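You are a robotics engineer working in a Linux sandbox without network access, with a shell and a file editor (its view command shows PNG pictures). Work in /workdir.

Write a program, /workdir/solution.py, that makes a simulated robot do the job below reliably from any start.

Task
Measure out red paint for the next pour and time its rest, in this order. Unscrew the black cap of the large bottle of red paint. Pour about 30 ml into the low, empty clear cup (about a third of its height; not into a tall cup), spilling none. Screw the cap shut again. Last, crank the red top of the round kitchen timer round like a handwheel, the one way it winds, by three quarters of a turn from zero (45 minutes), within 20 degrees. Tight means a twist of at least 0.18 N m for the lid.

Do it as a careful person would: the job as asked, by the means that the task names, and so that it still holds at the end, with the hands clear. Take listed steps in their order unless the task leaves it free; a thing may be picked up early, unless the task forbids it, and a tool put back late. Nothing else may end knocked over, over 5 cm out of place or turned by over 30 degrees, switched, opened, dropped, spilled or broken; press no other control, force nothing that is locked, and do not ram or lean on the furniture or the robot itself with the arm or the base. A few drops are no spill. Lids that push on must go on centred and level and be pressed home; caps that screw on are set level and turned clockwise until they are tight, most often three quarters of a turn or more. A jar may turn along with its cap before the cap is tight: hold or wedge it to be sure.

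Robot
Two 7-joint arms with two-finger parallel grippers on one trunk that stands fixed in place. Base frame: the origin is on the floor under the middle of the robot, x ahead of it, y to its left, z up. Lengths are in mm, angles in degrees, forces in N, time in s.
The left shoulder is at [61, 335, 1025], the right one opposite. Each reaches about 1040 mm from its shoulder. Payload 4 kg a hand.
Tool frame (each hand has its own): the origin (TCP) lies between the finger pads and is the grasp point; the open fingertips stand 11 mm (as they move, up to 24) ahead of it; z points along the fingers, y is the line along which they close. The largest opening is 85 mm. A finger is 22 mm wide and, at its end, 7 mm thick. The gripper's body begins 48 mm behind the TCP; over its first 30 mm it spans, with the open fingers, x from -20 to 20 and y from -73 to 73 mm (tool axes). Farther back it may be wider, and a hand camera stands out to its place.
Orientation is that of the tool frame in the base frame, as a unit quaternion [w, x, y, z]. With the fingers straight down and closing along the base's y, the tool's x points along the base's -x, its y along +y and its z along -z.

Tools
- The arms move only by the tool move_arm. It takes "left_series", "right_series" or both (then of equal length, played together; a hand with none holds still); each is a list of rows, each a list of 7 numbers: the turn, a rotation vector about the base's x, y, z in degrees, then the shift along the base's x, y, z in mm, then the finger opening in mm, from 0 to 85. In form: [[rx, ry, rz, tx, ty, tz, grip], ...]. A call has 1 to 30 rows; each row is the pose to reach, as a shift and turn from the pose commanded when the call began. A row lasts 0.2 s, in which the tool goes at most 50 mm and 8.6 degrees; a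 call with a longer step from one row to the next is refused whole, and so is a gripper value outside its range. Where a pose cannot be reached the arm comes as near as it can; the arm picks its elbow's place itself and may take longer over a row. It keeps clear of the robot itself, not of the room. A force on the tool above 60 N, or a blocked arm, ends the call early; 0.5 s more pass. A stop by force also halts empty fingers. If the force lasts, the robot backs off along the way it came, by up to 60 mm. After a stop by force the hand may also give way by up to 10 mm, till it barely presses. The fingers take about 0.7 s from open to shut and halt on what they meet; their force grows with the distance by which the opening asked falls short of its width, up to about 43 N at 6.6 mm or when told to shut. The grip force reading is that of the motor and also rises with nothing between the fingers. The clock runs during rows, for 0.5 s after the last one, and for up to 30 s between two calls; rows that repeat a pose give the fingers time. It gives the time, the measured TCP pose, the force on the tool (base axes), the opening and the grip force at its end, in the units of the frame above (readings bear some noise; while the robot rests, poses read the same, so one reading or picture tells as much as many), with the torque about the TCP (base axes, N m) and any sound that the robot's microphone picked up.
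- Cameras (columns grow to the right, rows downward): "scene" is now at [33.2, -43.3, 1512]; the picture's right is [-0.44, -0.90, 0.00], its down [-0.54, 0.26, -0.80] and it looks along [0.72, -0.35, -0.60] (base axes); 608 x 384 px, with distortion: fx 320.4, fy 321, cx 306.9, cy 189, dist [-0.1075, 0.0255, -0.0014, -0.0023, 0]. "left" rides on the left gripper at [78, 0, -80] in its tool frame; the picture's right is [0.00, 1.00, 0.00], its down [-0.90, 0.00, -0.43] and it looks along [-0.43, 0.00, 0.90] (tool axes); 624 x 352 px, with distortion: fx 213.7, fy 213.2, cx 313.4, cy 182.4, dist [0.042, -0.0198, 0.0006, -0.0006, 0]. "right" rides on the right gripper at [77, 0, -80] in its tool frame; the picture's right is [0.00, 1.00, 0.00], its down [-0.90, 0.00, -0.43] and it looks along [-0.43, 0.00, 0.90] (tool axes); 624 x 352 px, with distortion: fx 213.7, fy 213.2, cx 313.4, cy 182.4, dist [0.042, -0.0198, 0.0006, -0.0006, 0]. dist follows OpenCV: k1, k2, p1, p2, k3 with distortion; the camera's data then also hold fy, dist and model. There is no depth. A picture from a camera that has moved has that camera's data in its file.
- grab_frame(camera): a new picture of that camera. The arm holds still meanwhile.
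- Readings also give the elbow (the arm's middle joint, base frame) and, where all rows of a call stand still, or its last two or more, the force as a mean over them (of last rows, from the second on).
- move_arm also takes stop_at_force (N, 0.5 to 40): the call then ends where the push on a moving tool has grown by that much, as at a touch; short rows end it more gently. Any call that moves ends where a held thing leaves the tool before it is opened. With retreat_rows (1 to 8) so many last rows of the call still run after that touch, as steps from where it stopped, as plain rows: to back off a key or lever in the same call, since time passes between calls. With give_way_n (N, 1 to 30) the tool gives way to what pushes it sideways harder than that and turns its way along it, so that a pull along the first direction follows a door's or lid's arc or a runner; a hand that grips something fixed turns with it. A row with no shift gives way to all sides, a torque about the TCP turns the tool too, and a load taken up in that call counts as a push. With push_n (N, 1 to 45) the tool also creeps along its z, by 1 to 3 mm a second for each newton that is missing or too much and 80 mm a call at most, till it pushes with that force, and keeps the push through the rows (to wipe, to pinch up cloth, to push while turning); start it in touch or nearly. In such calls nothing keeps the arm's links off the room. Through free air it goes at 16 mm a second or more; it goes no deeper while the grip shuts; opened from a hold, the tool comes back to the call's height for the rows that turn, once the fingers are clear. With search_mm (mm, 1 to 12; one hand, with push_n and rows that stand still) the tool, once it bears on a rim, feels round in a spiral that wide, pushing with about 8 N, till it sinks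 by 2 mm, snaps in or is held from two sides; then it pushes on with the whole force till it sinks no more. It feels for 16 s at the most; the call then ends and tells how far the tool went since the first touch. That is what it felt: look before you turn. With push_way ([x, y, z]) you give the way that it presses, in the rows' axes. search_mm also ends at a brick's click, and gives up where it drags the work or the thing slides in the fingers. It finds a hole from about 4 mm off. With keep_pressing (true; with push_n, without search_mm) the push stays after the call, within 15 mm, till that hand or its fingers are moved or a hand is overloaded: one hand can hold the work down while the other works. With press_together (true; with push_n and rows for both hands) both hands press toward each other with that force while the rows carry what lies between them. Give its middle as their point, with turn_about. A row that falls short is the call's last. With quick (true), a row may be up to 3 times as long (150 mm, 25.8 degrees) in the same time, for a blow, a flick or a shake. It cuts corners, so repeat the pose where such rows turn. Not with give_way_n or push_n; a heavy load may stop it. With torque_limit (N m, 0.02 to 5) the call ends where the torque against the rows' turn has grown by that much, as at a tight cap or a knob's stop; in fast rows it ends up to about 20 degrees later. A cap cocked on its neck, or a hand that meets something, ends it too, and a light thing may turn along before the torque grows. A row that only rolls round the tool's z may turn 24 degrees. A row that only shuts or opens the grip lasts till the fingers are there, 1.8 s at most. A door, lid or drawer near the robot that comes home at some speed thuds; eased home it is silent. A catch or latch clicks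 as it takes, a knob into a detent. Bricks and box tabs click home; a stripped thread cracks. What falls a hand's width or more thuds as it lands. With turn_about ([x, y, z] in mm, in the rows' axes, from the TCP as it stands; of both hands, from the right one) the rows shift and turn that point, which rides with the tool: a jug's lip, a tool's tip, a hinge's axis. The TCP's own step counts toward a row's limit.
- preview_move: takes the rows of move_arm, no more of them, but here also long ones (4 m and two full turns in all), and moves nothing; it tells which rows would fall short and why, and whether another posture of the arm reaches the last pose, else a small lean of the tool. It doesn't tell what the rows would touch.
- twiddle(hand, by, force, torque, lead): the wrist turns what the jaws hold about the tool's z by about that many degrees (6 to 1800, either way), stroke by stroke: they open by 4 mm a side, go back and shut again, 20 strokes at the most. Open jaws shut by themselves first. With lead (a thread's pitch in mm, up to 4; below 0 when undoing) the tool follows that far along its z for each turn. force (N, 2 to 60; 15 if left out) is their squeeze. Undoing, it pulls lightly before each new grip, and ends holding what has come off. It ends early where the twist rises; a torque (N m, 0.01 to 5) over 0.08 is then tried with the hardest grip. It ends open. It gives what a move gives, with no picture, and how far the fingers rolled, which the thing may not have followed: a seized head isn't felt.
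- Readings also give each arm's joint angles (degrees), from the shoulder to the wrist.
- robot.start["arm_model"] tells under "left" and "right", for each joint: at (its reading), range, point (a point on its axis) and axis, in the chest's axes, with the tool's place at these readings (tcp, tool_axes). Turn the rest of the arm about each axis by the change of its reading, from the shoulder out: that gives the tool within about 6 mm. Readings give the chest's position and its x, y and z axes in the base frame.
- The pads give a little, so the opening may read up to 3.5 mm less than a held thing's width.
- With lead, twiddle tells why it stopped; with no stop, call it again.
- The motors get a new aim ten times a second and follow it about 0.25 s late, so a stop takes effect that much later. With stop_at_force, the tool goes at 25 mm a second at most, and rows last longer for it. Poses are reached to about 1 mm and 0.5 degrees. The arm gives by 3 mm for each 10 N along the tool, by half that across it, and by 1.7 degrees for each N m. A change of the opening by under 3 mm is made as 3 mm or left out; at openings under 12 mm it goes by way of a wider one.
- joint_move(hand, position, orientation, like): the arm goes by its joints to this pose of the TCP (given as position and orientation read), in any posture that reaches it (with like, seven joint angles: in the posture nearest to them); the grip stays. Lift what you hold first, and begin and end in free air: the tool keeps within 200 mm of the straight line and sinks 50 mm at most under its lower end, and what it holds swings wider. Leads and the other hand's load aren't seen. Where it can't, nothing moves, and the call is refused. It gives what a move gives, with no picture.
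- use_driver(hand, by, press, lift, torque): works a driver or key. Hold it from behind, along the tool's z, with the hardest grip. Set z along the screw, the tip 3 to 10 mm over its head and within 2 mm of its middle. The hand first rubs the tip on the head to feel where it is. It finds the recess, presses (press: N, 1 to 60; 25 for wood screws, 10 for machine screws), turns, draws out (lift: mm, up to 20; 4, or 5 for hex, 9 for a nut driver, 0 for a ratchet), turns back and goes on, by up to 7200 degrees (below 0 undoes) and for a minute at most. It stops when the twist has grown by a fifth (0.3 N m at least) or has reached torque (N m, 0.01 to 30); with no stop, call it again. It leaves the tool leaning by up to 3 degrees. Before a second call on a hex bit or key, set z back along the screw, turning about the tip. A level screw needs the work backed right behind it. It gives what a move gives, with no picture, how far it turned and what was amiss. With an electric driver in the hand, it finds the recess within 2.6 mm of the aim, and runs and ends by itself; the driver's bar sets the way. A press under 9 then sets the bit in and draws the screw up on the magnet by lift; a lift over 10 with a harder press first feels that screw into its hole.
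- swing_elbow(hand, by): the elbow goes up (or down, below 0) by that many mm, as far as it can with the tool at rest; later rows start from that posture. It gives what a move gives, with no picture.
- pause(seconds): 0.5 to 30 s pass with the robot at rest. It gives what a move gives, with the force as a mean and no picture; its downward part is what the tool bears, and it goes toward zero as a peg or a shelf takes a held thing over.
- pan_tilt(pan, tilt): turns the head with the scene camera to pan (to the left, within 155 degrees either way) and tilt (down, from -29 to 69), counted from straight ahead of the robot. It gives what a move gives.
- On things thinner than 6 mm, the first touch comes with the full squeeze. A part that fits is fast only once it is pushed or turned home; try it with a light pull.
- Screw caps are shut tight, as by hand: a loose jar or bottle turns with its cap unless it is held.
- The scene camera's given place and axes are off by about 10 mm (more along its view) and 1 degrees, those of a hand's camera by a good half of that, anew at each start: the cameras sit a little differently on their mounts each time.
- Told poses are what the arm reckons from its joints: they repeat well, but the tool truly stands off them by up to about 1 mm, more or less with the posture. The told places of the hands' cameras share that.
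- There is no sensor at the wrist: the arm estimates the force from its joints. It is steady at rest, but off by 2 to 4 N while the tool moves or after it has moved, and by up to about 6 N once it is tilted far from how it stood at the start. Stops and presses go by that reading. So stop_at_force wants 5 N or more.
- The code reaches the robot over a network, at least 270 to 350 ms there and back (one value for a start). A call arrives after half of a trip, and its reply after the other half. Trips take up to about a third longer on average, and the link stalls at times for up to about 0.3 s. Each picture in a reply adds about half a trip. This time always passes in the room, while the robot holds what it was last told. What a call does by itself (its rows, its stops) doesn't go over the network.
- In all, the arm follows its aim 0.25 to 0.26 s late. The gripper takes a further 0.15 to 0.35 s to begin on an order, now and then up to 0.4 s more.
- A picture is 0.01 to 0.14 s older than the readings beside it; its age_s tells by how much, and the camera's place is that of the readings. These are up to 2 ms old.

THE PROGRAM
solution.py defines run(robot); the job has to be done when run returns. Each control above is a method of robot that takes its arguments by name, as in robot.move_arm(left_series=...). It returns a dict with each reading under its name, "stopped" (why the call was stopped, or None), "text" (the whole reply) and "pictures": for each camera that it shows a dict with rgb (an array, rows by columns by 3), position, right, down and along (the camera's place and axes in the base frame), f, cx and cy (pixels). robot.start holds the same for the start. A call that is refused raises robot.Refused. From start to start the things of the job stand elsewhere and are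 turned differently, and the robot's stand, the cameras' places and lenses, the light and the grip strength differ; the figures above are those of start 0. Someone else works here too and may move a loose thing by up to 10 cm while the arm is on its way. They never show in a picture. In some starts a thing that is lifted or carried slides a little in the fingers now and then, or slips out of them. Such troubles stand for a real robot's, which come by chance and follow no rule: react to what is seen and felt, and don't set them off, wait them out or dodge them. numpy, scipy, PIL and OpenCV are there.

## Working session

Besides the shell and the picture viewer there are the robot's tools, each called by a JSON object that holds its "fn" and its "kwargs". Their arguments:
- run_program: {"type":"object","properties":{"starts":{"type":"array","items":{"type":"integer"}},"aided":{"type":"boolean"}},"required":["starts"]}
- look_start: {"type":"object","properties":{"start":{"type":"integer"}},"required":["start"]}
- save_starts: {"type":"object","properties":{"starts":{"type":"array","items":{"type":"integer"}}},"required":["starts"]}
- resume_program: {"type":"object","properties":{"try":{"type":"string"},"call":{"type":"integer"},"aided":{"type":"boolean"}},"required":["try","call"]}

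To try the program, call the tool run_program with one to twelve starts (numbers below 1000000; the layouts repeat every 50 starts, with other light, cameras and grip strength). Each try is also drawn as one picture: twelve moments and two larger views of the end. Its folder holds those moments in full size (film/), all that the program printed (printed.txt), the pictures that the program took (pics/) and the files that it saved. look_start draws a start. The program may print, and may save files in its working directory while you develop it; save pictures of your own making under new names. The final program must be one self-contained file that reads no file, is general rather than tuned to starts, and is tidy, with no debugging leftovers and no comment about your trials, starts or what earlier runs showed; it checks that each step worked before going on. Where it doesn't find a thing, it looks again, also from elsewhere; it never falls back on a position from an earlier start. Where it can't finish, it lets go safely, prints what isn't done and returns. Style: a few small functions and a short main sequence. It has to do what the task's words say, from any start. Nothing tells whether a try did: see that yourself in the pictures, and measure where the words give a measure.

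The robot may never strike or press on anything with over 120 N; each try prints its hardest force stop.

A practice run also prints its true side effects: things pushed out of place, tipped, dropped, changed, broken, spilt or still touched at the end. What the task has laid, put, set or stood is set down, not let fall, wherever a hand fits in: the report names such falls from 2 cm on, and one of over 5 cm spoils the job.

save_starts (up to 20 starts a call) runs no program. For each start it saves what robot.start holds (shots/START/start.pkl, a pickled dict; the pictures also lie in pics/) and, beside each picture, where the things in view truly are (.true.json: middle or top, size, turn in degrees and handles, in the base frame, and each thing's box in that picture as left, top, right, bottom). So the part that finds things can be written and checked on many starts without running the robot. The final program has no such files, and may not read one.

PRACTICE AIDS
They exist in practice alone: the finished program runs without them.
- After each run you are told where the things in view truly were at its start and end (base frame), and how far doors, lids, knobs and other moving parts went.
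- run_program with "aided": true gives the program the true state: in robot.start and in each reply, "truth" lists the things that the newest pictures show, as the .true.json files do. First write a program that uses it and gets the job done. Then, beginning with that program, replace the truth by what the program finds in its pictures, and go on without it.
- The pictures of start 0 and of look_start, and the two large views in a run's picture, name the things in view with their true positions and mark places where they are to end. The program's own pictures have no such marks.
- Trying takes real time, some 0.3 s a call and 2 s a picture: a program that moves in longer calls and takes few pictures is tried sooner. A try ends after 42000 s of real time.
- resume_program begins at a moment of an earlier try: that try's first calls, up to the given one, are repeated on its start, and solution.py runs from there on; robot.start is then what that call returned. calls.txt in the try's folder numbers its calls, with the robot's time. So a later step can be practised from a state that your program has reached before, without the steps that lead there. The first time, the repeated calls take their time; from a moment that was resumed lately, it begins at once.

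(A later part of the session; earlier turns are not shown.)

```bash
cd /workdir && cat dev/p4.py
```

```text
# ---------------------------------------------------------------- finding and measuring

def survey(bench, arms, needed):
    """Calibrate the hand cameras and find the table's edge and the things; looks from more places if one is missing."""
    shots = {arm: [] for arm in arms}
    for lookouts, least in zip(LOOKOUTS, (SURE, SEEN)):
        for arm in arms:
            arm.park()
            for x, y, inward, pitch in lookouts:
                pose = aim((x, y * arm.side, ALOFT), -inward * arm.side, pitch)
                arm.go(pose, pose)
                picture = arm.look().picture
                shots[arm].append((*mount_error(picture, arm.measured()), picture))
            arm.mount = max(shots[arm], key=lambda shot: shot[1])[0]
            log('mount', arm.name, [(s[0][:3, 3].round(1), float(round(s[1], 2))) for s in shots[arm]])  # DEBUG
            arm.park()
        views = [View(picture, arm.mount) for arm in arms for _, _, picture in shots[arm]]
        bench.edge = bench.edge or table_edge(views)
        found = {name: search(name, views, bench.spots()) for name in {*needed, *bench.places}}
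        log('survey', {name: (spot[:2].tolist(), float(round(score, 2))) for name, (spot, score) in found.items()})  # DEBUG
        bench.places.update({name: spot for name, (spot, score) in found.items() if score > (least if name in needed else SURE)})
        missing = [name for name in needed if found[name][1] <= least]
        if not missing:
            return
    raise Trouble(f"the {missing[0]} is not to be seen")


def locate(bench, view, name):
    """Note and give the exact place of a thing, which has to be about where it was last seen."""
    parts, reaches = {"bottle": (["foot", "shoulder"], (12, 8, 5, 3, 2)), "timer": (["dome"], (8, 5, 3, 2)),
                      "cup": (["rim"], (4, 3, 2)), "cap": (["loose cap"], (8, 5, 3, 2))}[name]
    spots = bench.spots()
    spot, score = search(name, [view], spots[apart(spots, bench.places[name]) < 22])
    pose, share = fit_parts(view, parts, place(spot), STANDING, reaches)
    log('locate', name, spot[:2], round(score, 2), pose[:2, 3].round(1), round(share, 2))  # DEBUG
    if score < 0.15 or share < 0.5:
        raise Trouble(f"the {name} is no longer where it was")
    bench.places[name] = under(pose[:3, 3])
    return bench.places[name]


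def in_hand(arm):
    """Measure anew how the bottle sits between the pads; gives its pose in the base frame and the view."""
    view, tool = arm.look(), arm.measured()
    fits = []
    for slide in sorted(np.mgrid[-12:7:6, :1, -6:7:6].reshape(3, -1).T, key=np.linalg.norm):
        guess = tool @ place(slide) @ arm.load
        top = "neck" if is_open(guess, view) else "cap"
        fits.append(fit_parts(view, ["shoulder", top], guess, GRIPPED, (12, 8, 5, 3, 2)))
        if fits[-1][1] > 0.64:
            break
    pose, share = max(fits, key=lambda fit: fit[1])
    log('in_hand', top, len(fits), round(share, 2), 'mid', apply(pose, 74 * UP).round(1), 'cap', apply(pose, 141 * UP).round(1), 'lean', np.degrees(pose[:2, 2]).round(1), 'slid', apply(np.linalg.inv(tool) @ pose, GRIP_HEIGHT * UP).round(1))  # DEBUG
    if share > 0.45:
        arm.load = np.linalg.inv(tool) @ pose
    if share <= 0.45 or np.linalg.norm(apply(arm.load, GRIP_HEIGHT * UP)) > 22:
        raise Trouble("the bottle has slid in the fingers")
    return pose, view


def is_open(bottle, view):
    """Whether the bottle's red neck shows."""
    near = bearing(apply(np.linalg.inv(bottle), view.eye)) + np.arange(-40, 41, 10)
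    return np.mean([view.at(view.red, apply(bottle, ring(NECK[0][0], z, near))) > 0.5 for z in (137, 140, 143)]) > 0.5


def cap_gap(bottle, view):
    """How far the cap's rim stands over its place when shut, at the most."""
    pose = fit_parts(view, ["shoulder"], place(bottle[:3, 3]), [3, 3, 3, 0.01, 0.01, 0.01])[0]
    gaps = np.arange(-2, 22, 0.1)
    near = bearing(view.eye - pose[:3, 3]) + np.arange(-44, 45, 3)
    wall = view.at(view.redness + view.grey, apply(pose, [ring(CAP[0][0], CAP_SHUT + gap, near) for gap in gaps]))
    rims = gaussian_filter1d(np.nan_to_num(wall).reshape(len(gaps), 3, -1).mean(2), 4, 0, 1).argmin(0)
    log('cap_gap', gaps[rims].round(1))  # DEBUG
    return gaps[rims].max()


def paint_in(view, cup):
    """Millilitres in the cup, from how high the red stands on its far wall; the first of the stream counts as 1."""
    (r0, z0), (r1, z1) = CUP_INSIDE
    heights = np.arange(z0, z1 - 4, 0.2)
    radii = np.interp(heights, (z0, z1), (r0, r1))
    far = bearing(cup - view.eye) + np.arange(-60, 61, 5)
    wall = cup + np.array([ring(r, z, far) for r, z in zip(radii, heights)])
    redness = view.at(view.redness, wall)
    red = view.at(view.red, wall) > 0.5
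    if red[:10].mean() < 0.2:
        return float(red.any(1).mean() > 0.25)
    half = (np.median(redness[red]) + np.percentile(redness, 15)) / 2
    top = min(int(np.percentile((redness > half).sum(0), 45)), len(heights) - 1)
    return np.pi * (heights[top] - z0) * (r0 ** 2 + r0 * radii[top] + radii[top] ** 2) / 3000


def read_scale(views, timer):
    """Bearing of one of the dial's numerals, which stand 60 apart, and of the base's red mark (None if hidden)."""
    angles = np.array([bearing(view.eye - timer) + np.arange(-60, 60) for view in views])

    def relief(image, heights):
        bands = [np.mean([view.at(image(view), timer + ring(30.7, z, near)) for z in heights], 0) for view, near in zip(views, angles)]
        return bands - median_filter(bands, (1, 41), mode="mirror")

    ink = relief(lambda view: view.darkness, range(43, 48))
    mark = relief(lambda view: view.redness + view.grey, range(24, 31))
    numeral = np.degrees(np.angle(np.sum(ink * np.exp(6j * np.radians(angles))))) / 6
    log('scale', round(numeral, 1), round(abs(np.sum(ink * np.exp(6j * np.radians(angles))))), round(angles.flat[mark.argmax()], 1), round(mark.max(), 1))  # DEBUG
    return numeral, angles.flat[mark.argmax()] if mark.max() > 20 else None
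```

```bash
cd /workdir && cat dev/p5.py
```

```text
# ---------------------------------------------------------------- the bottle

def close_on_bottle(arm, spot):
    arm.go(side_grip(spot, bearing(arm.pose[:3, 2])), step=12)
    arm.take(BOTTLE_WIDTH)
    arm.load = np.linalg.inv(side_grip(0, 0))


def hold_bottle(bench, arm):
    if not arm.width:
        grip = plan_grip(bench, arm, bench.places["bottle"])[1]
        arm.travel(raised(backed(grip, 2 * STANDOFF), 115))
        for distance in (STANDOFF, STANDOFF - 15):
            arm.go(backed(side_grip(locate(bench, arm.look(), "bottle"), bearing(grip[:3, 2])), distance))
        close_on_bottle(arm, bench.places["bottle"])
        if bench.home is None:
            bench.home = bench.places["bottle"]


def carry(bench, arm, goal):
    """Take the bottle gently to above the goal, watching how it sits in the fingers."""
    for pose, step in zip(plan_route(bench, arm, goal), (6, 20, 20)):
        arm.go(pose, step=step, turn_step=4)
        in_hand(arm)


def set_down(arm):
    """Lower the bottle till it stands and open the fingers, so that it settles upright."""
    drop = apply(arm.pose @ arm.load, solid(FOOT))[:, 2].min() - TABLE
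    arm.move(raised(arm.pose, -drop - 1.5), step=4, stop_at_force=12)
    arm.open(70)


def present(bench, holder, turner):
    """Hold the bottle standing where the turner can work on it; gives its pose and a view of it."""
    hold_bottle(bench, holder)
    grip = plan_work(bench, holder, turner)[1]
    if np.linalg.norm(change(holder.pose, grip)[0]) > 5:
        carry(bench, holder, grip)
        set_down(holder)
        bench.places["bottle"] = under(apply(in_hand(holder)[0], 120 * UP))
        close_on_bottle(holder, bench.places["bottle"])
    return in_hand(holder)


def put_back(bench, holder, turner):
    hold_bottle(bench, holder)
    if apart(holder.pose[:3, 3], bench.home) > 15:
        carry(bench, holder, plan_stand(bench, holder, bench.home)[1])
    set_down(holder)
    bench.places["bottle"] = under(in_hand(holder)[0][:3, 3])
    holder.withdraw()


# ---------------------------------------------------------------- the cap

def unscrew(turner, bottle):
    seat = cap_grip(turner, apply(bottle, CAP_SHUT * UP))
    turner.opening = 60
    turner.travel(raised(seat, 28))
    turner.go(seat, seat, step=10)
    turner.take(CAP_WIDTH)
    if not any("come off" in turner.twiddle(by=-540, force=40, torque=1.5, lead=-3) for _ in range(3)):
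        raise Trouble("the cap does not come off")
    turner.width = CAP_WIDTH
    turner.go(raised(turner.pose, seat[2, 3] + 26 - turner.pose[2, 3]), step=6)


def lay_cap(bench, holder, turner):
    spot = bench.places["cap"] = plan_cap_rest(bench, turner, holder.pose)[1]
    start = at_height(turner.pose, 180)
    shift = (spot - start[:3, 3]) * [1, 1, 0]
    way = start, place(shift / 2) @ start, *[at_height(place(shift) @ start, z) for z in (100, 34)]
    turner.go(*map(turner.within, way), step=20)
    turner.move(at_height(turner.pose, 23), step=2, stop_at_force=6)
    turner.withdraw()


def open_bottle(bench, holder, turner):
    bottle, view = present(bench, holder, turner)
    if not is_open(bottle, view):
        unscrew(turner, bottle)
        lay_cap(bench, holder, turner)
        if not is_open(*in_hand(holder)):
            raise Trouble("the cap is still on the bottle")


def fetch_cap(bench, turner, bottle):
    """Pick the cap up from the table and bring it over the neck; gives the pose that seats it."""
    pitch = plan_cap_grip(bench, turner, bench.places["cap"])[1]
    turner.opening = 60
    turner.travel(raised(cap_grip(turner, bench.places["cap"], pitch), 60))
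    grip = cap_grip(turner, locate(bench, turner.look(), "cap"), pitch)
    turner.go(raised(grip, 30), grip, grip, step=10)
    turner.take(CAP_WIDTH)
    turner.look()  # DEBUG
    seat = cap_grip(turner, apply(bottle, CAP_LOOSE * UP), pitch)
    turner.go(raised(grip, 40), step=6)
    halfway = place(change(seat, grip)[0] * [0.5, 0.5, 0]) @ raised(seat, 24)
    turner.go(turner.within(raised(grip, 80)), turner.within(halfway), raised(seat, 24), raised(seat, 24), step=20)
    return seat


def close_bottle(bench, holder, turner):
    bottle, view = present(bench, holder, turner)
    upright = cap_grip(turner, apply(bottle, CAP_LOOSE * UP))
    if is_open(bottle, view):
        seat = fetch_cap(bench, turner, bottle)
    else:
        unscrew(turner, bottle)
        seat = raised(turner.pose, upright[2, 3] - turner.pose[2, 3])
    holder.look()  # DEBUG
    turner.move(raised(seat, -5), step=3, stop_at_force=6)
    log('seat', round(turner.pose[2, 3] - seat[2, 3], 1))  # DEBUG
    if turner.pose[2, 3] > seat[2, 3] + 5:
        turner.move(turner.pose, turner.pose, push_n=8, search_mm=5, push_way=[0, 0, -1])
        log('seat', round(turner.pose[2, 3] - seat[2, 3], 1))  # DEBUG
    holder.look()  # DEBUG
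    turner.open(50)
    turner.pose = turner.measured()
    bench.places.pop("cap", None)
    turner.go(upright, upright, step=5)
    tight = any("torque" in turner.twiddle(by=540, force=30, torque=CAP_TORQUE, lead=3) for _ in range(2))
    turner.withdraw()
    if not tight or cap_gap(*in_hand(holder)) > 0.8:
        raise Trouble("the cap is not tight")


# ---------------------------------------------------------------- the paint

def dose(bench, holder, turner, grip):
    """Tip the bottle bit by bit while the cup and the level in it are watched."""
    roll, ml = FIRST_ROLL, paint_in(turner.look(), bench.places["cup"])
    while ml < PAINT_ML - 7:
        rise = 0
        while ml + np.clip(rise, 3.8, 8) < PAINT_ML:
            if rise < 0.4:
                roll += 0.5 if ml else 1 if roll > 79 else 2
                if roll > LAST_ROLL:
                    raise Trouble("no more paint runs into the cup")
                holder.go(poured(holder, grip, roll), turn_step=3)
            view = turner.look()
            before, ml = ml, paint_in(view, bench.places["cup"])
            rise = max(ml - before, 0)
            if not ml:
                locate(bench, view, "cup")
            log('roll', roll, 'ml', round(ml, 1))  # DEBUG
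        holder.go(poured(holder, grip, roll - 12), turn_step=4.1)
        holder.robot.pause(seconds=2)
        roll, ml = roll - 1.5, paint_in(turner.look(), bench.places["cup"])
        log('poured', ml)  # DEBUG
    return ml


def pour(bench, holder, turner):
    hold_bottle(bench, holder)
    grip = plan_pour(bench, holder)[1]
    carry(bench, holder, poured(holder, grip, 0))
    turner.travel(plan_watch(bench, turner, grip)[1])
    for rolls in ((0, 30, FIRST_ROLL), (FIRST_ROLL,)):
        grip = over_cup(holder, grip, holder.load, locate(bench, turner.look(), "cup"))
        holder.go(*[poured(holder, grip, roll) for roll in rolls], turn_step=3)
        in_hand(holder)
    ml = dose(bench, holder, turner, grip)
    holder.go(*[poured(holder, grip, roll) for roll in (30, 0)], turn_step=4)
    turner.park()
    print(f"The cup holds about {ml:.0f} ml.")


# ---------------------------------------------------------------- the timer

def crank(arm, timer, first, angle):
    """Turn the top clockwise under the fingertips, pressing so that the base stays; gives the hand's turn."""
    start = on_dial(timer, first)
    down = -UP - 0.25 * ring(1, 0, [bearing(timer - arm.shoulder)])[0]
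    arm.opening = DIAL_GAP
    arm.go(raised(start, 25), raised(start, 12), raised(start, 6), start, step=20)
    before = arm.measured()
    arm.move(*[start] * 12, *[on_dial(timer, first - turn) for turn in np.linspace(0, angle, 19)[1:]],
             push_n=DIAL_PUSH, push_way=down.tolist())
    turned = -change(before, arm.pose)[1][2]
    for _ in range(2):
        arm.move(place(-(SAG * max(arm.read("ft_force")[2], 0) + 5) * down) @ arm.pose, step=8)
    arm.opening = 85
    arm.move(raised(arm.pose, 35), step=25)
    arm.pose = arm.measured()
    return turned


def check_timer(bench, arm, first, last):
    """Look at the scale from both ends of a stroke, and correct by it how far the top is thought to be wound."""
    views = []
    for heading in (last, first):
        timer = bench.places["timer"]
        arm.go(raised(on_dial(timer, (first + last) / 2), 40), before_dial(timer, heading))
        views.append(arm.look())
        locate(bench, views[-1], "timer")
    numeral, mark = read_scale(views, bench.places["timer"])
    bench.zero = next(angle for angle in (mark, bench.zero, numeral) if angle is not None)
    bench.wound += (bench.zero - numeral - bench.wound + 45) % 60 - 45
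    log('wound', round(bench.wound, 1))  # DEBUG


def wind_timer(bench, *arms):
    arm, first, stroke = plan_strokes(bench, arms)[1]
    log('strokes', arm.name, first, stroke)  # DEBUG
    arm.travel(raised(before_dial(bench.places["timer"], first - stroke), 130))
    locate(bench, arm.look(), "timer")
    for _ in range(16):
        check_timer(bench, arm, first, first - stroke)
        if bench.wound > TIMER_TURN - 2:
            return arm.park()
        bench.wound += crank(arm, bench.places["timer"], first, min(stroke, TIMER_TURN + 8 - bench.wound))
    raise Trouble("the timer's top does not follow")


# ---------------------------------------------------------------- the job

def let_go(bench, holder, turner):
    """Put down whatever is held and take the hands clear."""
    if turner.width:
        lay_cap(bench, holder, turner)
    turner.withdraw()
    if holder.width:
        here = side_grip(under(holder.pose[:3, 3]), bearing(holder.pose[:3, 2]))
        if holder.pose[2, 0] < 0.95:
            holder.go(at_height(here, CARRY_HEIGHT), turn_step=4)
        if bench.crowding([here], HAND, "bottle") > 1:
            holder.go(*plan_route(bench, holder, plan_stand(bench, holder, here[:3, 3])[1]), step=10, turn_step=3)
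        set_down(holder)
    holder.withdraw()


def run(robot):
    steps = [("unscrew the cap", open_bottle, ["bottle", "cup", "timer"]), ("pour the paint", pour, ["bottle", "cup"]),
             ("screw the cap shut", close_bottle, ["bottle"]), ("put the bottle back", put_back, ["bottle"]),
             ("wind the timer", wind_timer, ["timer"])]
    bench, arms = Bench(), (Arm(robot, "left"), Arm(robot, "right"))
    for arm in arms:
        arm.move(place(np.array([480, 400 * arm.side, 1080]) - arm.pose[:3, 3]) @ arm.pose)
    for tries_left in range(10, -1, -1):
        try:
            let_go(bench, *arms)
            if tries_left:
                survey(bench, arms, steps[0][2])
                arms = plan_roles(bench, arms)
                while steps:
                    steps[0][1](bench, *arms)
                    steps.pop(0)
                return
        except (Trouble, robot.Refused) as trouble:
            print(f"Trying to {steps[0][0]}: {trouble}.")
            log('TROUBLE', steps[0][0], trouble)  # DEBUG
    print("Not done:", ", ".join(step[0] for step in steps))
```

```bash
cd /workdir && cat dev/lg.sh dev/sum.py dev/rec.py dev/lib.py dev/ed.py; ls runs/026_start26 runs/026_start26/pics | head -80
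```

```text
#!/bin/bash
sed 's/ move_arm//; s/, /,/g; s/\.0\b//g' /workdir/runs/$1/log.txt | cut -c1-${2:-200}
import sys,re
for d in sys.argv[1:]:
    L=open(d+'/log.txt').read().split('\n'); print('==',d)
    sq=lambda s:re.sub(r'\s+',' ',s).replace('[ ','[').replace(' ]',']').replace(', ',',')
    g=lambda p:[sq(l[len(p):]).strip() for l in L if l.startswith(p)]
    r=[l.split() for l in L if l.startswith('roll')]
    print(' survey',[re.findall(r"'(\w\w)\w*': \(\[[^]]*\],([\d.]{1,4})",x) for x in g('survey')].__repr__().replace("'",'').replace(', ',' '))
    print(' locate',' '.join(f"{x.split()[0][:3]}:{x.split(']')[1].split()[0][:4]}/{x.split()[-1]}" for x in g('locate')))
    print(' slid',' '.join(f"{x.split()[2]}{'*'+x.split()[1] if x.split()[1]!='1' else ''}:{x[x.index('slid')+6:].split()[0]}" for x in g('in_hand')))
    print(' dose',' '.join(f'{a[1]}:{a[3]}' for a in r if float(a[3])>0),'|',[round(float(x),1) for x in g('poured')],'seat',g('seat'),'gap',g('cap_gap'))
    for l in L:
        if l.startswith(('REFUSED','TROUBLE')): print(' ',sq(l)[:160])
        elif 'gap=' in l and ('stopped' in l or 'rolled' in l or 'sound' in l):
            t=sq(l[l.index(']',l.index('J='))+1:]).replace('; the commanded pose is now the measured pose','').replace('the twist at the wrist rose to the ','').replace('its thread and is still held','').replace('stopped','st').replace('fingers ','')
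            print(' ',l.split()[0],l.split()[2][-30:],t[:110])
    print(' wound',' '.join(g('wound')))


import pickle as _pickle, time as _time, traceback as _tb
_log = open('log.txt', 'w')
def log(*a): print(*a, file=_log, flush=True)
class _Rec:
    def __init__(s, robot):
        s._r = robot; s.start = robot.start; s.Refused = robot.Refused; s.last = robot.start; s.n = 0; s.tt = {}; s.f = open('frames.pkl', 'wb')
    def __getattr__(s, name):
        def call(**k):
            try: r = getattr(s._r, name)(**k)
            except s._r.Refused as e:
                log('REFUSED', name, str(e)[:300]); raise
            s.n += 1
            who = '>'.join(f.name for f in _tb.extract_stack() if f.filename.endswith('solution.py') and f.name not in ('call', 'run', '<module>', 'go', 'move'))
            if 'left_position' in r:
                s.last = r
                hs = [k['hand']] if 'hand' in k else [h for h in ('left', 'right') if h + '_series' in k]
                ex = ' / '.join(l for l in r['text'].split('\n') if not l.startswith(('left', 'right', 'chest', 'head', 'time')))
                log(f"#{s.n} t={r['time']} {who} {name}", *[f"{h} p={r[h+'_position']} F={r[h+'_ft_force']} T={r[h+'_torque']} gap={r[h+'_finger_gap']} J={[round(j) for j in r[h+'_joint angles']]}" for h in hs], ex)
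            elif name == 'preview_move': log(f"#{s.n} {who} preview", r['text'][:250])
            for c, p in r.get('pictures', {}).items():
                q = dict(p); q['rgb'] = cv2.imencode('.png', p['rgb'])[1]
                _pickle.dump(dict(n=s.n, who=who, cam=c, pic=q, truth=r.get('truth'), last={a: b for a, b in s.last.items() if a not in ('pictures', 'truth')}), s.f); s.f.flush()
            if r.get('truth'):
                tt = {t['name']: f"{t['name'][:7]} {[round(x) for x in t['centre']]} y{t.get('yaw','')} t{t.get('tilt','')} {t.get('now','')}" for t in r['truth'] if t['name'] in ('large paint bottle', 'clean paint cup', 'dial', 'kitchen timer') or t['name'] == 'lid' and 30 < t['size'][0] < 45}
                new = [v for k, v in tt.items() if s.tt.get(k) != v]; s.tt.update(tt)
                if new: log(f'#{s.n}   truth', '; '.join(new))
            return r
        return call
_run = run
def run(robot):
    _run(_Rec(robot))
import sys; sys.path.insert(0,'/workdir/dev')
from off import *
def log(*a): print(*a)
exec(''.join(open(f).read() for f in sorted(glob.glob('/workdir/dev/p[0-9].py'))))
def mounts(F):
    M={}
    for h in('left','right'):
        c=[mount_error(f['pic'],tcp(f['last'],h)) for f in [f for f in F if f['cam']==h and f['last'][h+'_finger_gap']>84][:2]]
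        if c: M[h]=max(c,key=lambda x:x[1])[0]
    M['scene']=np.eye(4)
    return M
def draw(view,clouds,k=3,col=(0,255,0),im=None):
    if im is None: im=cv2.resize(view.picture['rgb'],None,fx=k,fy=k,interpolation=cv2.INTER_CUBIC)
    for c in clouds:
        for p in view.project(c): cv2.circle(im,tuple(int(x) for x in((p+.5)*k*8-4)),8,col,-1,cv2.LINE_AA,3)
    return im
def sub(f,a,b):
    f='/workdir/dev/'+f+'.py'; s=open(f).read(); assert a in s,(f,a); open(f,'w').write(s.replace(a,b))
def cut(f,a,b,new):
    f='/workdir/dev/'+f+'.py'; s=open(f).read(); i=s.index(a); j=s.index(b,i) if b else len(s); open(f,'w').write(s[:i]+new+s[j:])
runs/026_start26:
calls.txt
film
film.png
frames.pkl
log.txt
pics
printed.txt
solution.py

runs/026_start26/pics:
000_left.json
000_left.png
000_right.json
000_right.png
000_scene.json
000_scene.png
014_left.json
014_left.png
017_left.json
017_left.png
019_right.json
019_right.png
022_right.json
022_right.png
025_left.json
025_left.png
027_left.json
027_left.png
034_right.json
034_right.png
037_right.json
037_right.png
046_left.json
046_left.png
049_left.json
049_left.png
056_left.json
056_left.png
058_left.json
058_left.png
061_left.json
061_left.png
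065_left.json
065_left.png
068_left.json
068_left.png
089_left.json
089_left.png
092_left.json
092_left.png
094_left.json
094_left.png
096_left.json
096_left.png
101_right.json
101_right.png
104_left.json
104_left.png
105_right.json
105_right.png
107_left.json
107_left.png
108_right.json
108_right.png
110_right.json
110_right.png
112_right.json
112_right.png
114_right.json
114_right.png
116_right.json
116_right.png
118_right.json
118_right.png
121_right.json
121_right.png
123_right.json
123_right.png
125_right.json
```

```bash
cd /workdir && python3 dev/sum.py runs/026_start26 | head -80; echo; dev/lg.sh 026_start26 220 | grep -n -E "twiddle|cap_gap|TROUBLE|seat|in_hand" | head -60
```

```text
== runs/026_start26
 survey [[(cu 0.98) (ti 1.0) (bo 0.66)] [(cu 0.98) (ti 1.0) (bo 0.99)] [(cu 0.87) (ti 1.0) (bo 0.86)] [(cu 0.77) (ti 1.0) (bo 0.88)] [(cu 0.93) (ti 1.0) (bo 0.89)] [(cu 0.93) (ti 1.0) (bo 0.87)] [(cu 0.93) (ti 1.0) (bo 0.81)] [(cu 0.93) (ti 1.0) (bo 0.88)] [(cu 0.94) (ti 1.0) (bo 0.87)] [(cu 0.81) (ti 1.0) (bo 0.87)] [(cu 0.88) (ti 1.0) (bo 0.88)]]
 locate bot:0.92/0.9 bot:0.94/0.9 cup:1.0/0.99 cup:0.97/0.99 cup:0.97/0.99 cup:0.97/0.99 cup:0.96/0.99 cup:0.95/0.99 cup:0.95/0.99 cup:0.94/0.99 cup:0.94/0.99 cup:0.93/0.99 cup:0.93/0.99 cup:0.93/0.99 cup:0.92/0.99 cup:0.91/0.99 cap:0.85/0.99 bot:0.75/0.85 bot:0.91/0.84 bot:0.74/0.85 bot:0.89/0.85 bot:0.73/0.84 bot:0.93/0.85 bot:0.72/0.83 bot:0.91/0.85 bot:0.77/0.85 bot:0.92/0.85 bot:0.73/0.84 bot:0.89/0.86 bot:0.72/0.84 bot:0.93/0.87 bot:0.74/0.85 bot:0.92/0.85 bot:0.76/0.83 bot:0.9/0.87
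 slid 0.82:-0.3 0.83:0.3 0.79:-0.2 0.72:0.7 0.69:-0.4 0.7:-0.6 0.79:-1. 0.8:-0.2 0.78:-0.3 0.77:0.2 0.77:0.1 0.81:-0.3 0.8:-0.8 0.75:-0.5 0.74:-0. 0.74:-1.7 0.68:-1.4 0.7:-0.1 0.75:-0.6 0.7:0.1 0.69:-0. 0.72:-0.2 0.68:-0.6 0.7:-0.5 0.69:-0.7 0.68:-0.7 0.71:-0.7 0.72:-0.9 0.71:-0.5 0.71:-0.7 0.7:-0.9 0.71:0.3 0.71:0.1 0.69:-0.2 0.71:-0.7
 dose 85:10.5 85:13.5 85:13.9 85:15.6 85:16.4 85:16.4 85.5:18.6 85.5:19.5 85.5:19.0 86.0:21.7 86.0:21.3 86.5:24.4 86.5:26.3 | [26.8] seat ['14.8', '0.5', '-0.8', '-0.1', '-0.1', '-0.0', '0.1', '-0.4', '8.0', '-0.2', '-0.8', '-0.0'] gap ['[0.9 0.6 0.5]', '[1. 0.7 0.6]', '[0.9 0.7 0.6]', '[0.9 0.6 0.5]', '[1. 0.8 0.6]', '[0.8 0.5 0.4]', '[0.9 0.6 0.5]', '[0.9 0.6 0.5]', '[1. 0.7 0.6]', '[0.9 0.6 0.6]']
  #57 ttle>unscrew><genexpr>>twiddle  rolled: -350.0 / strokes: 3 / st: it has come off 
  #154 close_bottle  st in row 6 (right hand): the force on the tool changed by as much as was asked; the commanded pose now lies 
  #155 close_bottle  the right tool went since the first touch: [-1.6,-2.6,-14.4] / st in row 2 (right hand): it sank and bears ag
  #159 close_bottle><genexpr>>twiddle  rolled: 270.0 / strokes: 4 / st: torque asked for
  TROUBLE screw the cap shut the cap is not tight
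  #196 ttle>unscrew><genexpr>>twiddle  rolled: -350.0 / strokes: 3 / st: it has come off 
  #199 close_bottle  st in row 10 (right hand): the force on the tool changed by as much as was asked; the commanded pose now lies
  #203 close_bottle><genexpr>>twiddle  rolled: 270.0 / strokes: 4 / st: torque asked for
  TROUBLE screw the cap shut the cap is not tight
  #240 ttle>unscrew><genexpr>>twiddle  rolled: -350.0 / strokes: 3 / st: it has come off 
  #243 close_bottle  st in row 10 (right hand): the force on the tool changed by as much as was asked; the commanded pose now lies
  #247 close_bottle><genexpr>>twiddle  rolled: 269.0 / strokes: 4 / st: torque asked for
  TROUBLE screw the cap shut the cap is not tight
  #284 ttle>unscrew><genexpr>>twiddle  rolled: -350.0 / strokes: 3 / st: it has come off 
  #287 close_bottle  st in row 10 (right hand): the force on the tool changed by as much as was asked; the commanded pose now lies
  #291 close_bottle><genexpr>>twiddle  rolled: 270.0 / strokes: 4 / st: torque asked for
  TROUBLE screw the cap shut the cap is not tight
  #328 ttle>unscrew><genexpr>>twiddle  rolled: -350.0 / strokes: 3 / st: it has come off 
  #331 close_bottle  st in row 10 (right hand): the force on the tool changed by as much as was asked; the commanded pose now lies
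  #335 close_bottle><genexpr>>twiddle  rolled: 270.0 / strokes: 4 / st: torque asked for
  TROUBLE screw the cap shut the cap is not tight
  #372 ttle>unscrew><genexpr>>twiddle  rolled: -350.0 / strokes: 3 / st: it has come off 
  #375 close_bottle  st in row 10 (right hand): the force on the tool changed by as much as was asked; the commanded pose now lies
  #379 close_bottle><genexpr>>twiddle  rolled: 270.0 / strokes: 4 / st: torque asked for
  TROUBLE screw the cap shut the cap is not tight
  #416 ttle>unscrew><genexpr>>twiddle  rolled: -350.0 / strokes: 3 / st: it has come off 
  #419 close_bottle  st in row 10 (right hand): the force on the tool changed by as much as was asked; the commanded pose now lies
  #423 close_bottle><genexpr>>twiddle  rolled: 270.0 / strokes: 4 / st: torque asked for
  TROUBLE screw the cap shut the cap is not tight
  #460 ttle>unscrew><genexpr>>twiddle  rolled: -350.0 / strokes: 3 / st: it has come off 
  #463 close_bottle  st in row 7 (right hand): the force on the tool changed by as much as was asked; the commanded pose now lies 
  #469 close_bottle><genexpr>>twiddle  rolled: 270.0 / strokes: 4 / st: torque asked for
  TROUBLE screw the cap shut the cap is not tight
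  #506 ttle>unscrew><genexpr>>twiddle  rolled: -350.0 / strokes: 3 / st: it has come off 
  #509 close_bottle  st in row 10 (right hand): the force on the tool changed by as much as was asked; the commanded pose now lies
  #513 close_bottle><genexpr>>twiddle  rolled: 270.0 / strokes: 4 / st: torque asked for
  TROUBLE screw the cap shut the cap is not tight
  #550 ttle>unscrew><genexpr>>twiddle  rolled: -350.0 / strokes: 3 / st: it has come off 
  #553 close_bottle  st in row 10 (right hand): the force on the tool changed by as much as was asked; the commanded pose now lies
  #557 close_bottle><genexpr>>twiddle  rolled: 270.0 / strokes: 4 / st: torque asked for
  TROUBLE screw the cap shut the cap is not tight
 wound 

41:in_hand cap 1 0.82 mid [632.3 -22.  902.1] cap [632.6 -22.6 969.1] lean [ 0.3 -0.5] slid [-0.3 -0.  -0.9]
45:in_hand cap 1 0.83 mid [759.4 -99.3 902.1] cap [759.6 -99.6 969.1] lean [ 0.2 -0.3] slid [ 0.3 -0.3 -1. ]
49:in_hand cap 1 0.79 mid [ 670.6 -179.7  901.5] cap [ 671.  -180.1  968.5] lean [ 0.3 -0.4] slid [-0.2  0.6 -0.7]
53:in_hand cap 1 0.72 mid [ 672.  -180.   853.5] cap [ 670.8 -180.   920.5] lean [-1. -0.] slid [ 0.7 -0.5  0.5]
56:in_hand cap 1 0.69 mid [ 671.3 -179.9  854. ] cap [ 671.1 -180.1  921. ] lean [-0.2 -0.2] slid [-0.4 -0.4 -0.1]
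62:#57 t=148 open_bottle>unscrew><genexpr>>twiddle twiddle right p=[669.9,-180.7,943.1] F=[0.6,-0.9,1.2] T=[0.15,0.13,0.04] gap=35.5 J=[4,51,-27,50,21,83,160] fingers rolled: -350 / strokes: 3 / stopped: it has come off its
80:in_hand neck 1 0.7 mid [ 670.4 -179.6  853.9] cap [ 670.5 -180.1  920.9] lean [ 0.1 -0.5] slid [-0.6 -0.1 -0.9]
83:in_hand neck 1 0.79 mid [ 669.8 -179.5  902. ] cap [ 670.2 -179.9  969. ] lean [ 0.3 -0.4] slid [-1.  -0.1 -1.3]
86:in_hand neck 1 0.8 mid [758.6 220.3 902.5] cap [758.9 219.9 969.5] lean [ 0.3 -0.4] slid [-0.2  0.1 -1.3]
89:in_hand neck 1 0.78 mid [870.2 185.5 902.4] cap [870.2 185.2 969.4] lean [ 0.1 -0.3] slid [-0.3 -0.3 -1.6]
96:in_hand neck 1 0.77 mid [865.6 168.6 886.4] cap [842.4 113.2 916. ] lean [-19.8 -47.4] slid [ 0.2 -0.7 -0.8]
99:in_hand neck 1 0.77 mid [865.6 168.6 886.3] cap [842.4 113.2 915.9] lean [-19.9 -47.4] slid [ 0.1 -0.5 -0.8]
186:in_hand neck 1 0.81 mid [871.  184.1 902.4] cap [872.  183.6 969.4] lean [ 0.8 -0.5] slid [-0.3 -0.2 -1.6]
190:in_hand neck 1 0.8 mid [759.1 220.5 902.4] cap [759.9 220.2 969.4] lean [ 0.7 -0.2] slid [-0.8 -0.3 -0.6]
193:in_hand neck 1 0.75 mid [ 669.7 -179.3  902. ] cap [ 670.4 -180.   969. ] lean [ 0.6 -0.6] slid [-0.5  0.  -2. ]
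198:in_hand neck 1 0.74 mid [ 670.5 -179.6  853.7] cap [ 670.1 -179.9  920.7] lean [-0.4 -0.2] slid [-0.  -0.5 -1.1]
201:in_hand neck 1 0.74 mid [ 670.9 -179.9  853.3] cap [ 669.9 -180.1  920.3] lean [-0.9 -0.2] slid [-1.7 -0.9  0.8]
216:seat 14.8
219:seat 0.5
225:#159 t=328.7 close_bottle><genexpr>>twiddle twiddle right p=[669,-182,935] F=[-0.4,-0.4,1.7] T=[-0.15,-0.06,-0.16] gap=54.1 J=[19,49,14,51,-11,81,-32] fingers rolled: 270 / strokes: 4 / stopped: the twist at the wrist ro
235:in_hand cap 1 0.68 mid [ 670.3 -181.2  853.5] cap [ 669.1 -181.3  920.5] lean [-1.1 -0.1] slid [-1.4  0.6  1.1]
236:cap_gap [0.9 0.6 0.5]
237:TROUBLE screw the cap shut the cap is not tight
263:in_hand cap 1 0.7 mid [ 670.  -180.1  853.9] cap [ 669.9 -180.5  920.9] lean [-0.1 -0.3] slid [-0.1 -0.7 -0.3]
270:#196 t=427.2 close_bottle>unscrew><genexpr>>twiddle twiddle right p=[669.1,-181.6,943.2] F=[0.1,1,1.5] T=[-0.17,-0.09,-0.08] gap=35.5 J=[4,51,-27,50,21,83,160] fingers rolled: -350 / strokes: 3 / stopped: it has come off
276:seat -0.8
280:#203 t=470.8 close_bottle><genexpr>>twiddle twiddle right p=[669,-181.4,935.7] F=[0,-0.4,3.1] T=[0.04,0,0.01] gap=54.1 J=[18,49,11,51,-8,81,-33] fingers rolled: 270 / strokes: 4 / stopped: the twist at the wrist rose to 
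287:in_hand cap 1 0.75 mid [ 670.8 -180.6  853.3] cap [ 669.4 -180.6  920.3] lean [-1.2 -0. ] slid [-0.6 -0.9  0.7]
288:cap_gap [1.  0.7 0.6]
289:TROUBLE screw the cap shut the cap is not tight
313:in_hand cap 1 0.7 mid [ 668.8 -180.8  854. ] cap [ 668.7 -181.1  921. ] lean [-0.1 -0.2] slid [0.1 0.2 0.4]
319:#240 t=569.8 close_bottle>unscrew><genexpr>>twiddle twiddle right p=[668.8,-181.3,943.4] F=[0.2,-1.6,1.5] T=[0.19,-0.03,-0.03] gap=35.5 J=[4,51,-28,50,21,83,160] fingers rolled: -350 / strokes: 3 / stopped: it has come o
326:seat -0.1
330:#247 t=613.5 close_bottle><genexpr>>twiddle twiddle right p=[669.4,-182.1,936.1] F=[-1.4,-0.5,2.3] T=[-0.16,-0.27,0.15] gap=54.1 J=[18,49,11,51,-8,81,-32] fingers rolled: 269 / strokes: 4 / stopped: the twist at the wris
337:in_hand cap 1 0.69 mid [ 668.9 -181.1  853.8] cap [ 668.7 -181.5  920.8] lean [-0.2 -0.3] slid [-0.   0.3  0.7]
338:cap_gap [0.9 0.7 0.6]
339:TROUBLE screw the cap shut the cap is not tight
364:in_hand cap 1 0.72 mid [ 669.4 -180.6  853.9] cap [ 669.5 -181.   920.9] lean [ 0.1 -0.4] slid [-0.2 -0.2  0.4]
372:#284 t=713.7 close_bottle>unscrew><genexpr>>twiddle twiddle right p=[669.5,-181.3,943.4] F=[0.4,0.6,1.1] T=[-0.15,0.04,-0.12] gap=35.5 J=[4,51,-27,50,21,83,160] fingers rolled: -350 / strokes: 3 / stopped: it has come of
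378:seat -0.1
381:#291 t=758.1 close_bottle><genexpr>>twiddle twiddle right p=[668.4,-181.1,935.9] F=[0.5,-0.6,2.4] T=[0.03,0.13,-0.19] gap=54.1 J=[18,49,11,52,-8,80,-34] fingers rolled: 270 / strokes: 4 / stopped: the twist at the wrist 
388:in_hand cap 1 0.68 mid [ 670.3 -180.8  853.4] cap [ 669.  -180.6  920.4] lean [-1.1  0.2] slid [-0.6 -0.6  1.3]
389:cap_gap [0.9 0.6 0.5]
390:TROUBLE screw the cap shut the cap is not tight
415:in_hand cap 1 0.7 mid [ 670.1 -180.9  853.4] cap [ 669.5 -181.   920.4] lean [-0.5 -0.1] slid [-0.5 -0.5  0.9]
421:#328 t=858.3 close_bottle>unscrew><genexpr>>twiddle twiddle right p=[668.6,-182.3,942.6] F=[0.7,-0.9,-0.7] T=[-0.1,0.07,-0.2] gap=35.5 J=[3,51,-27,50,21,83,160] fingers rolled: -350 / strokes: 3 / stopped: it has come of
427:seat -0
430:#335 t=902.2 close_bottle><genexpr>>twiddle twiddle right p=[668.9,-182.2,935.3] F=[-1.3,-0.4,1.9] T=[0,-0.17,-0.17] gap=54.1 J=[18,49,11,51,-8,81,-34] fingers rolled: 270 / strokes: 4 / stopped: the twist at the wrist r
437:in_hand cap 1 0.69 mid [ 670.  -181.2  853.2] cap [ 669.1 -181.4  920.2] lean [-0.8 -0.1] slid [-0.7 -0.2  1. ]
438:cap_gap [1.  0.8 0.6]
439:TROUBLE screw the cap shut the cap is not tight
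464:in_hand cap 1 0.68 mid [ 670.6 -180.5  853.4] cap [ 669.6 -180.7  920.4] lean [-0.8 -0.2] slid [-0.7 -0.7  0.4]
470:#372 t=1001.5 close_bottle>unscrew><genexpr>>twiddle twiddle right p=[668.9,-181.6,943] F=[-0.5,0.3,-0.4] T=[-0.12,0.01,-0.13] gap=36 J=[4,51,-27,50,21,83,160] fingers rolled: -350 / strokes: 3 / stopped: it has come off
477:seat 0.1
480:#379 t=1045.6 close_bottle><genexpr>>twiddle twiddle right p=[668.7,-181.5,935.3] F=[-0.3,-1.5,0.1] T=[0.19,-0.07,-0.06] gap=53.6 J=[18,49,11,51,-9,80,-33] fingers rolled: 270 / strokes: 4 / stopped: the twist at the wri
487:in_hand cap 1 0.71 mid [ 670.5 -180.8  853.4] cap [ 668.9 -180.9  920.4] lean [-1.4 -0.1] slid [-0.7 -0.4  0.6]
488:cap_gap [0.8 0.5 0.4]
489:TROUBLE screw the cap shut the cap is not tight
514:in_hand cap 1 0.72 mid [ 670.7 -181.1  853.3] cap [ 669.4 -181.1  920.3] lean [-1.1 -0. ] slid [-0.9 -0.8  1.3]
520:#416 t=1145.4 close_bottle>unscrew><genexpr>>twiddle twiddle right p=[669.3,-182.3,941.8] F=[-0.9,-1,2.2] T=[0.14,-0.04,-0.13] gap=36 J=[3,51,-27,50,21,82,160] fingers rolled: -350 / strokes: 3 / stopped: it has come off
```

```bash
cd /workdir && for d in runs/02[3-6]*; do echo -n "$d: "; grep -E "^cap_gap|close_bottle><genexpr>>twiddle" $d/log.txt | sed -E 's/.*fingers rolled: ([0-9.-]+).*stopped: (.{0,25}).*/r=\1/; s/.*fingers rolled: ([0-9.-]+).*/r=\1 NOSTOP/' | head -6 | tr '\n' ' '; grep "^seat" $d/log.txt | head -4| tr '\n' ' '; echo; done
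```

```text
runs/023_start10: 
runs/023_start13: 
runs/023_start17: 
runs/023_start2: 
runs/023_start22: 
runs/023_start6: 
runs/024_start10: 
runs/024_start14: 
runs/024_start18: 
runs/024_start20: 
runs/024_start22: 
runs/024_start25: 
runs/025_start10: r=270.0 cap_gap [0.3 0.2 0.3] seat 12.6 seat -1.9 
runs/025_start11: r=286.0 cap_gap [0.5 0.4 0.3] seat 1.2 
runs/025_start13: r=260.0 cap_gap [0.2 0.  0.1] seat -5.0 
runs/025_start14: r=260.0 cap_gap [0.3 0.2 0.3] seat -5.0 
runs/025_start15: r=260.0 cap_gap [0.2 0.1 0. ] seat 0.2 
runs/025_start16: r=260.0 cap_gap [0.2 0.1 0.2] seat 14.1 seat -0.6 
runs/025_start17: r=260.0 cap_gap [ 0.1 -0.1  0. ] seat -1.0 
runs/025_start18: r=260.0 cap_gap [ 0.1 -0.1 -0.1] seat 13.6 seat -0.8 
runs/025_start19: r=260.0 cap_gap [0.1 0.  0.2] seat -5.0 
runs/025_start20: 
runs/025_start5: 
runs/025_start8: r=250.0 cap_gap [0.4 0.2 0.3] seat 0.6 
runs/026_start20: r=270.0 cap_gap [0.3 0.2 0.3] seat 14.0 seat -0.2 
runs/026_start21: r=250.0 cap_gap [ 0.  -0.1 -0.1] seat -5.0 
runs/026_start22: r=270.0 cap_gap [0.3 0.1 0.2] seat -5.0 
runs/026_start23: r=260.0 cap_gap [0.2 0.1 0.2] seat -0.4 
runs/026_start24: r=270.0 cap_gap [0.3 0.2 0.2] seat 10.9 seat -2.9 
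runs/026_start25: r=250.0 cap_gap [ 0.  -0.1 -0.1] seat 13.4 seat -0.4 
runs/026_start26: r=270.0 cap_gap [0.9 0.6 0.5] r=270.0 cap_gap [1.  0.7 0.6] r=269.0 cap_gap [0.9 0.7 0.6] seat 14.8 seat 0.5 seat -0.8 seat -0.1 
runs/026_start27: r=260.0 cap_gap [0.2 0.  0.1] seat -0.8 
runs/026_start28: r=540.0 NOSTOP r=540.0 NOSTOP seat 13.4 seat 13.5 
runs/026_start29: r=260.0 cap_gap [0.2 0.  0.1] seat 0.4 
runs/026_start3: r=260.0 cap_gap [0.3 0.1 0.2] seat 0.1 
runs/026_start5: r=250.0 cap_gap [0.2 0.  0.1] seat -0.4 
```

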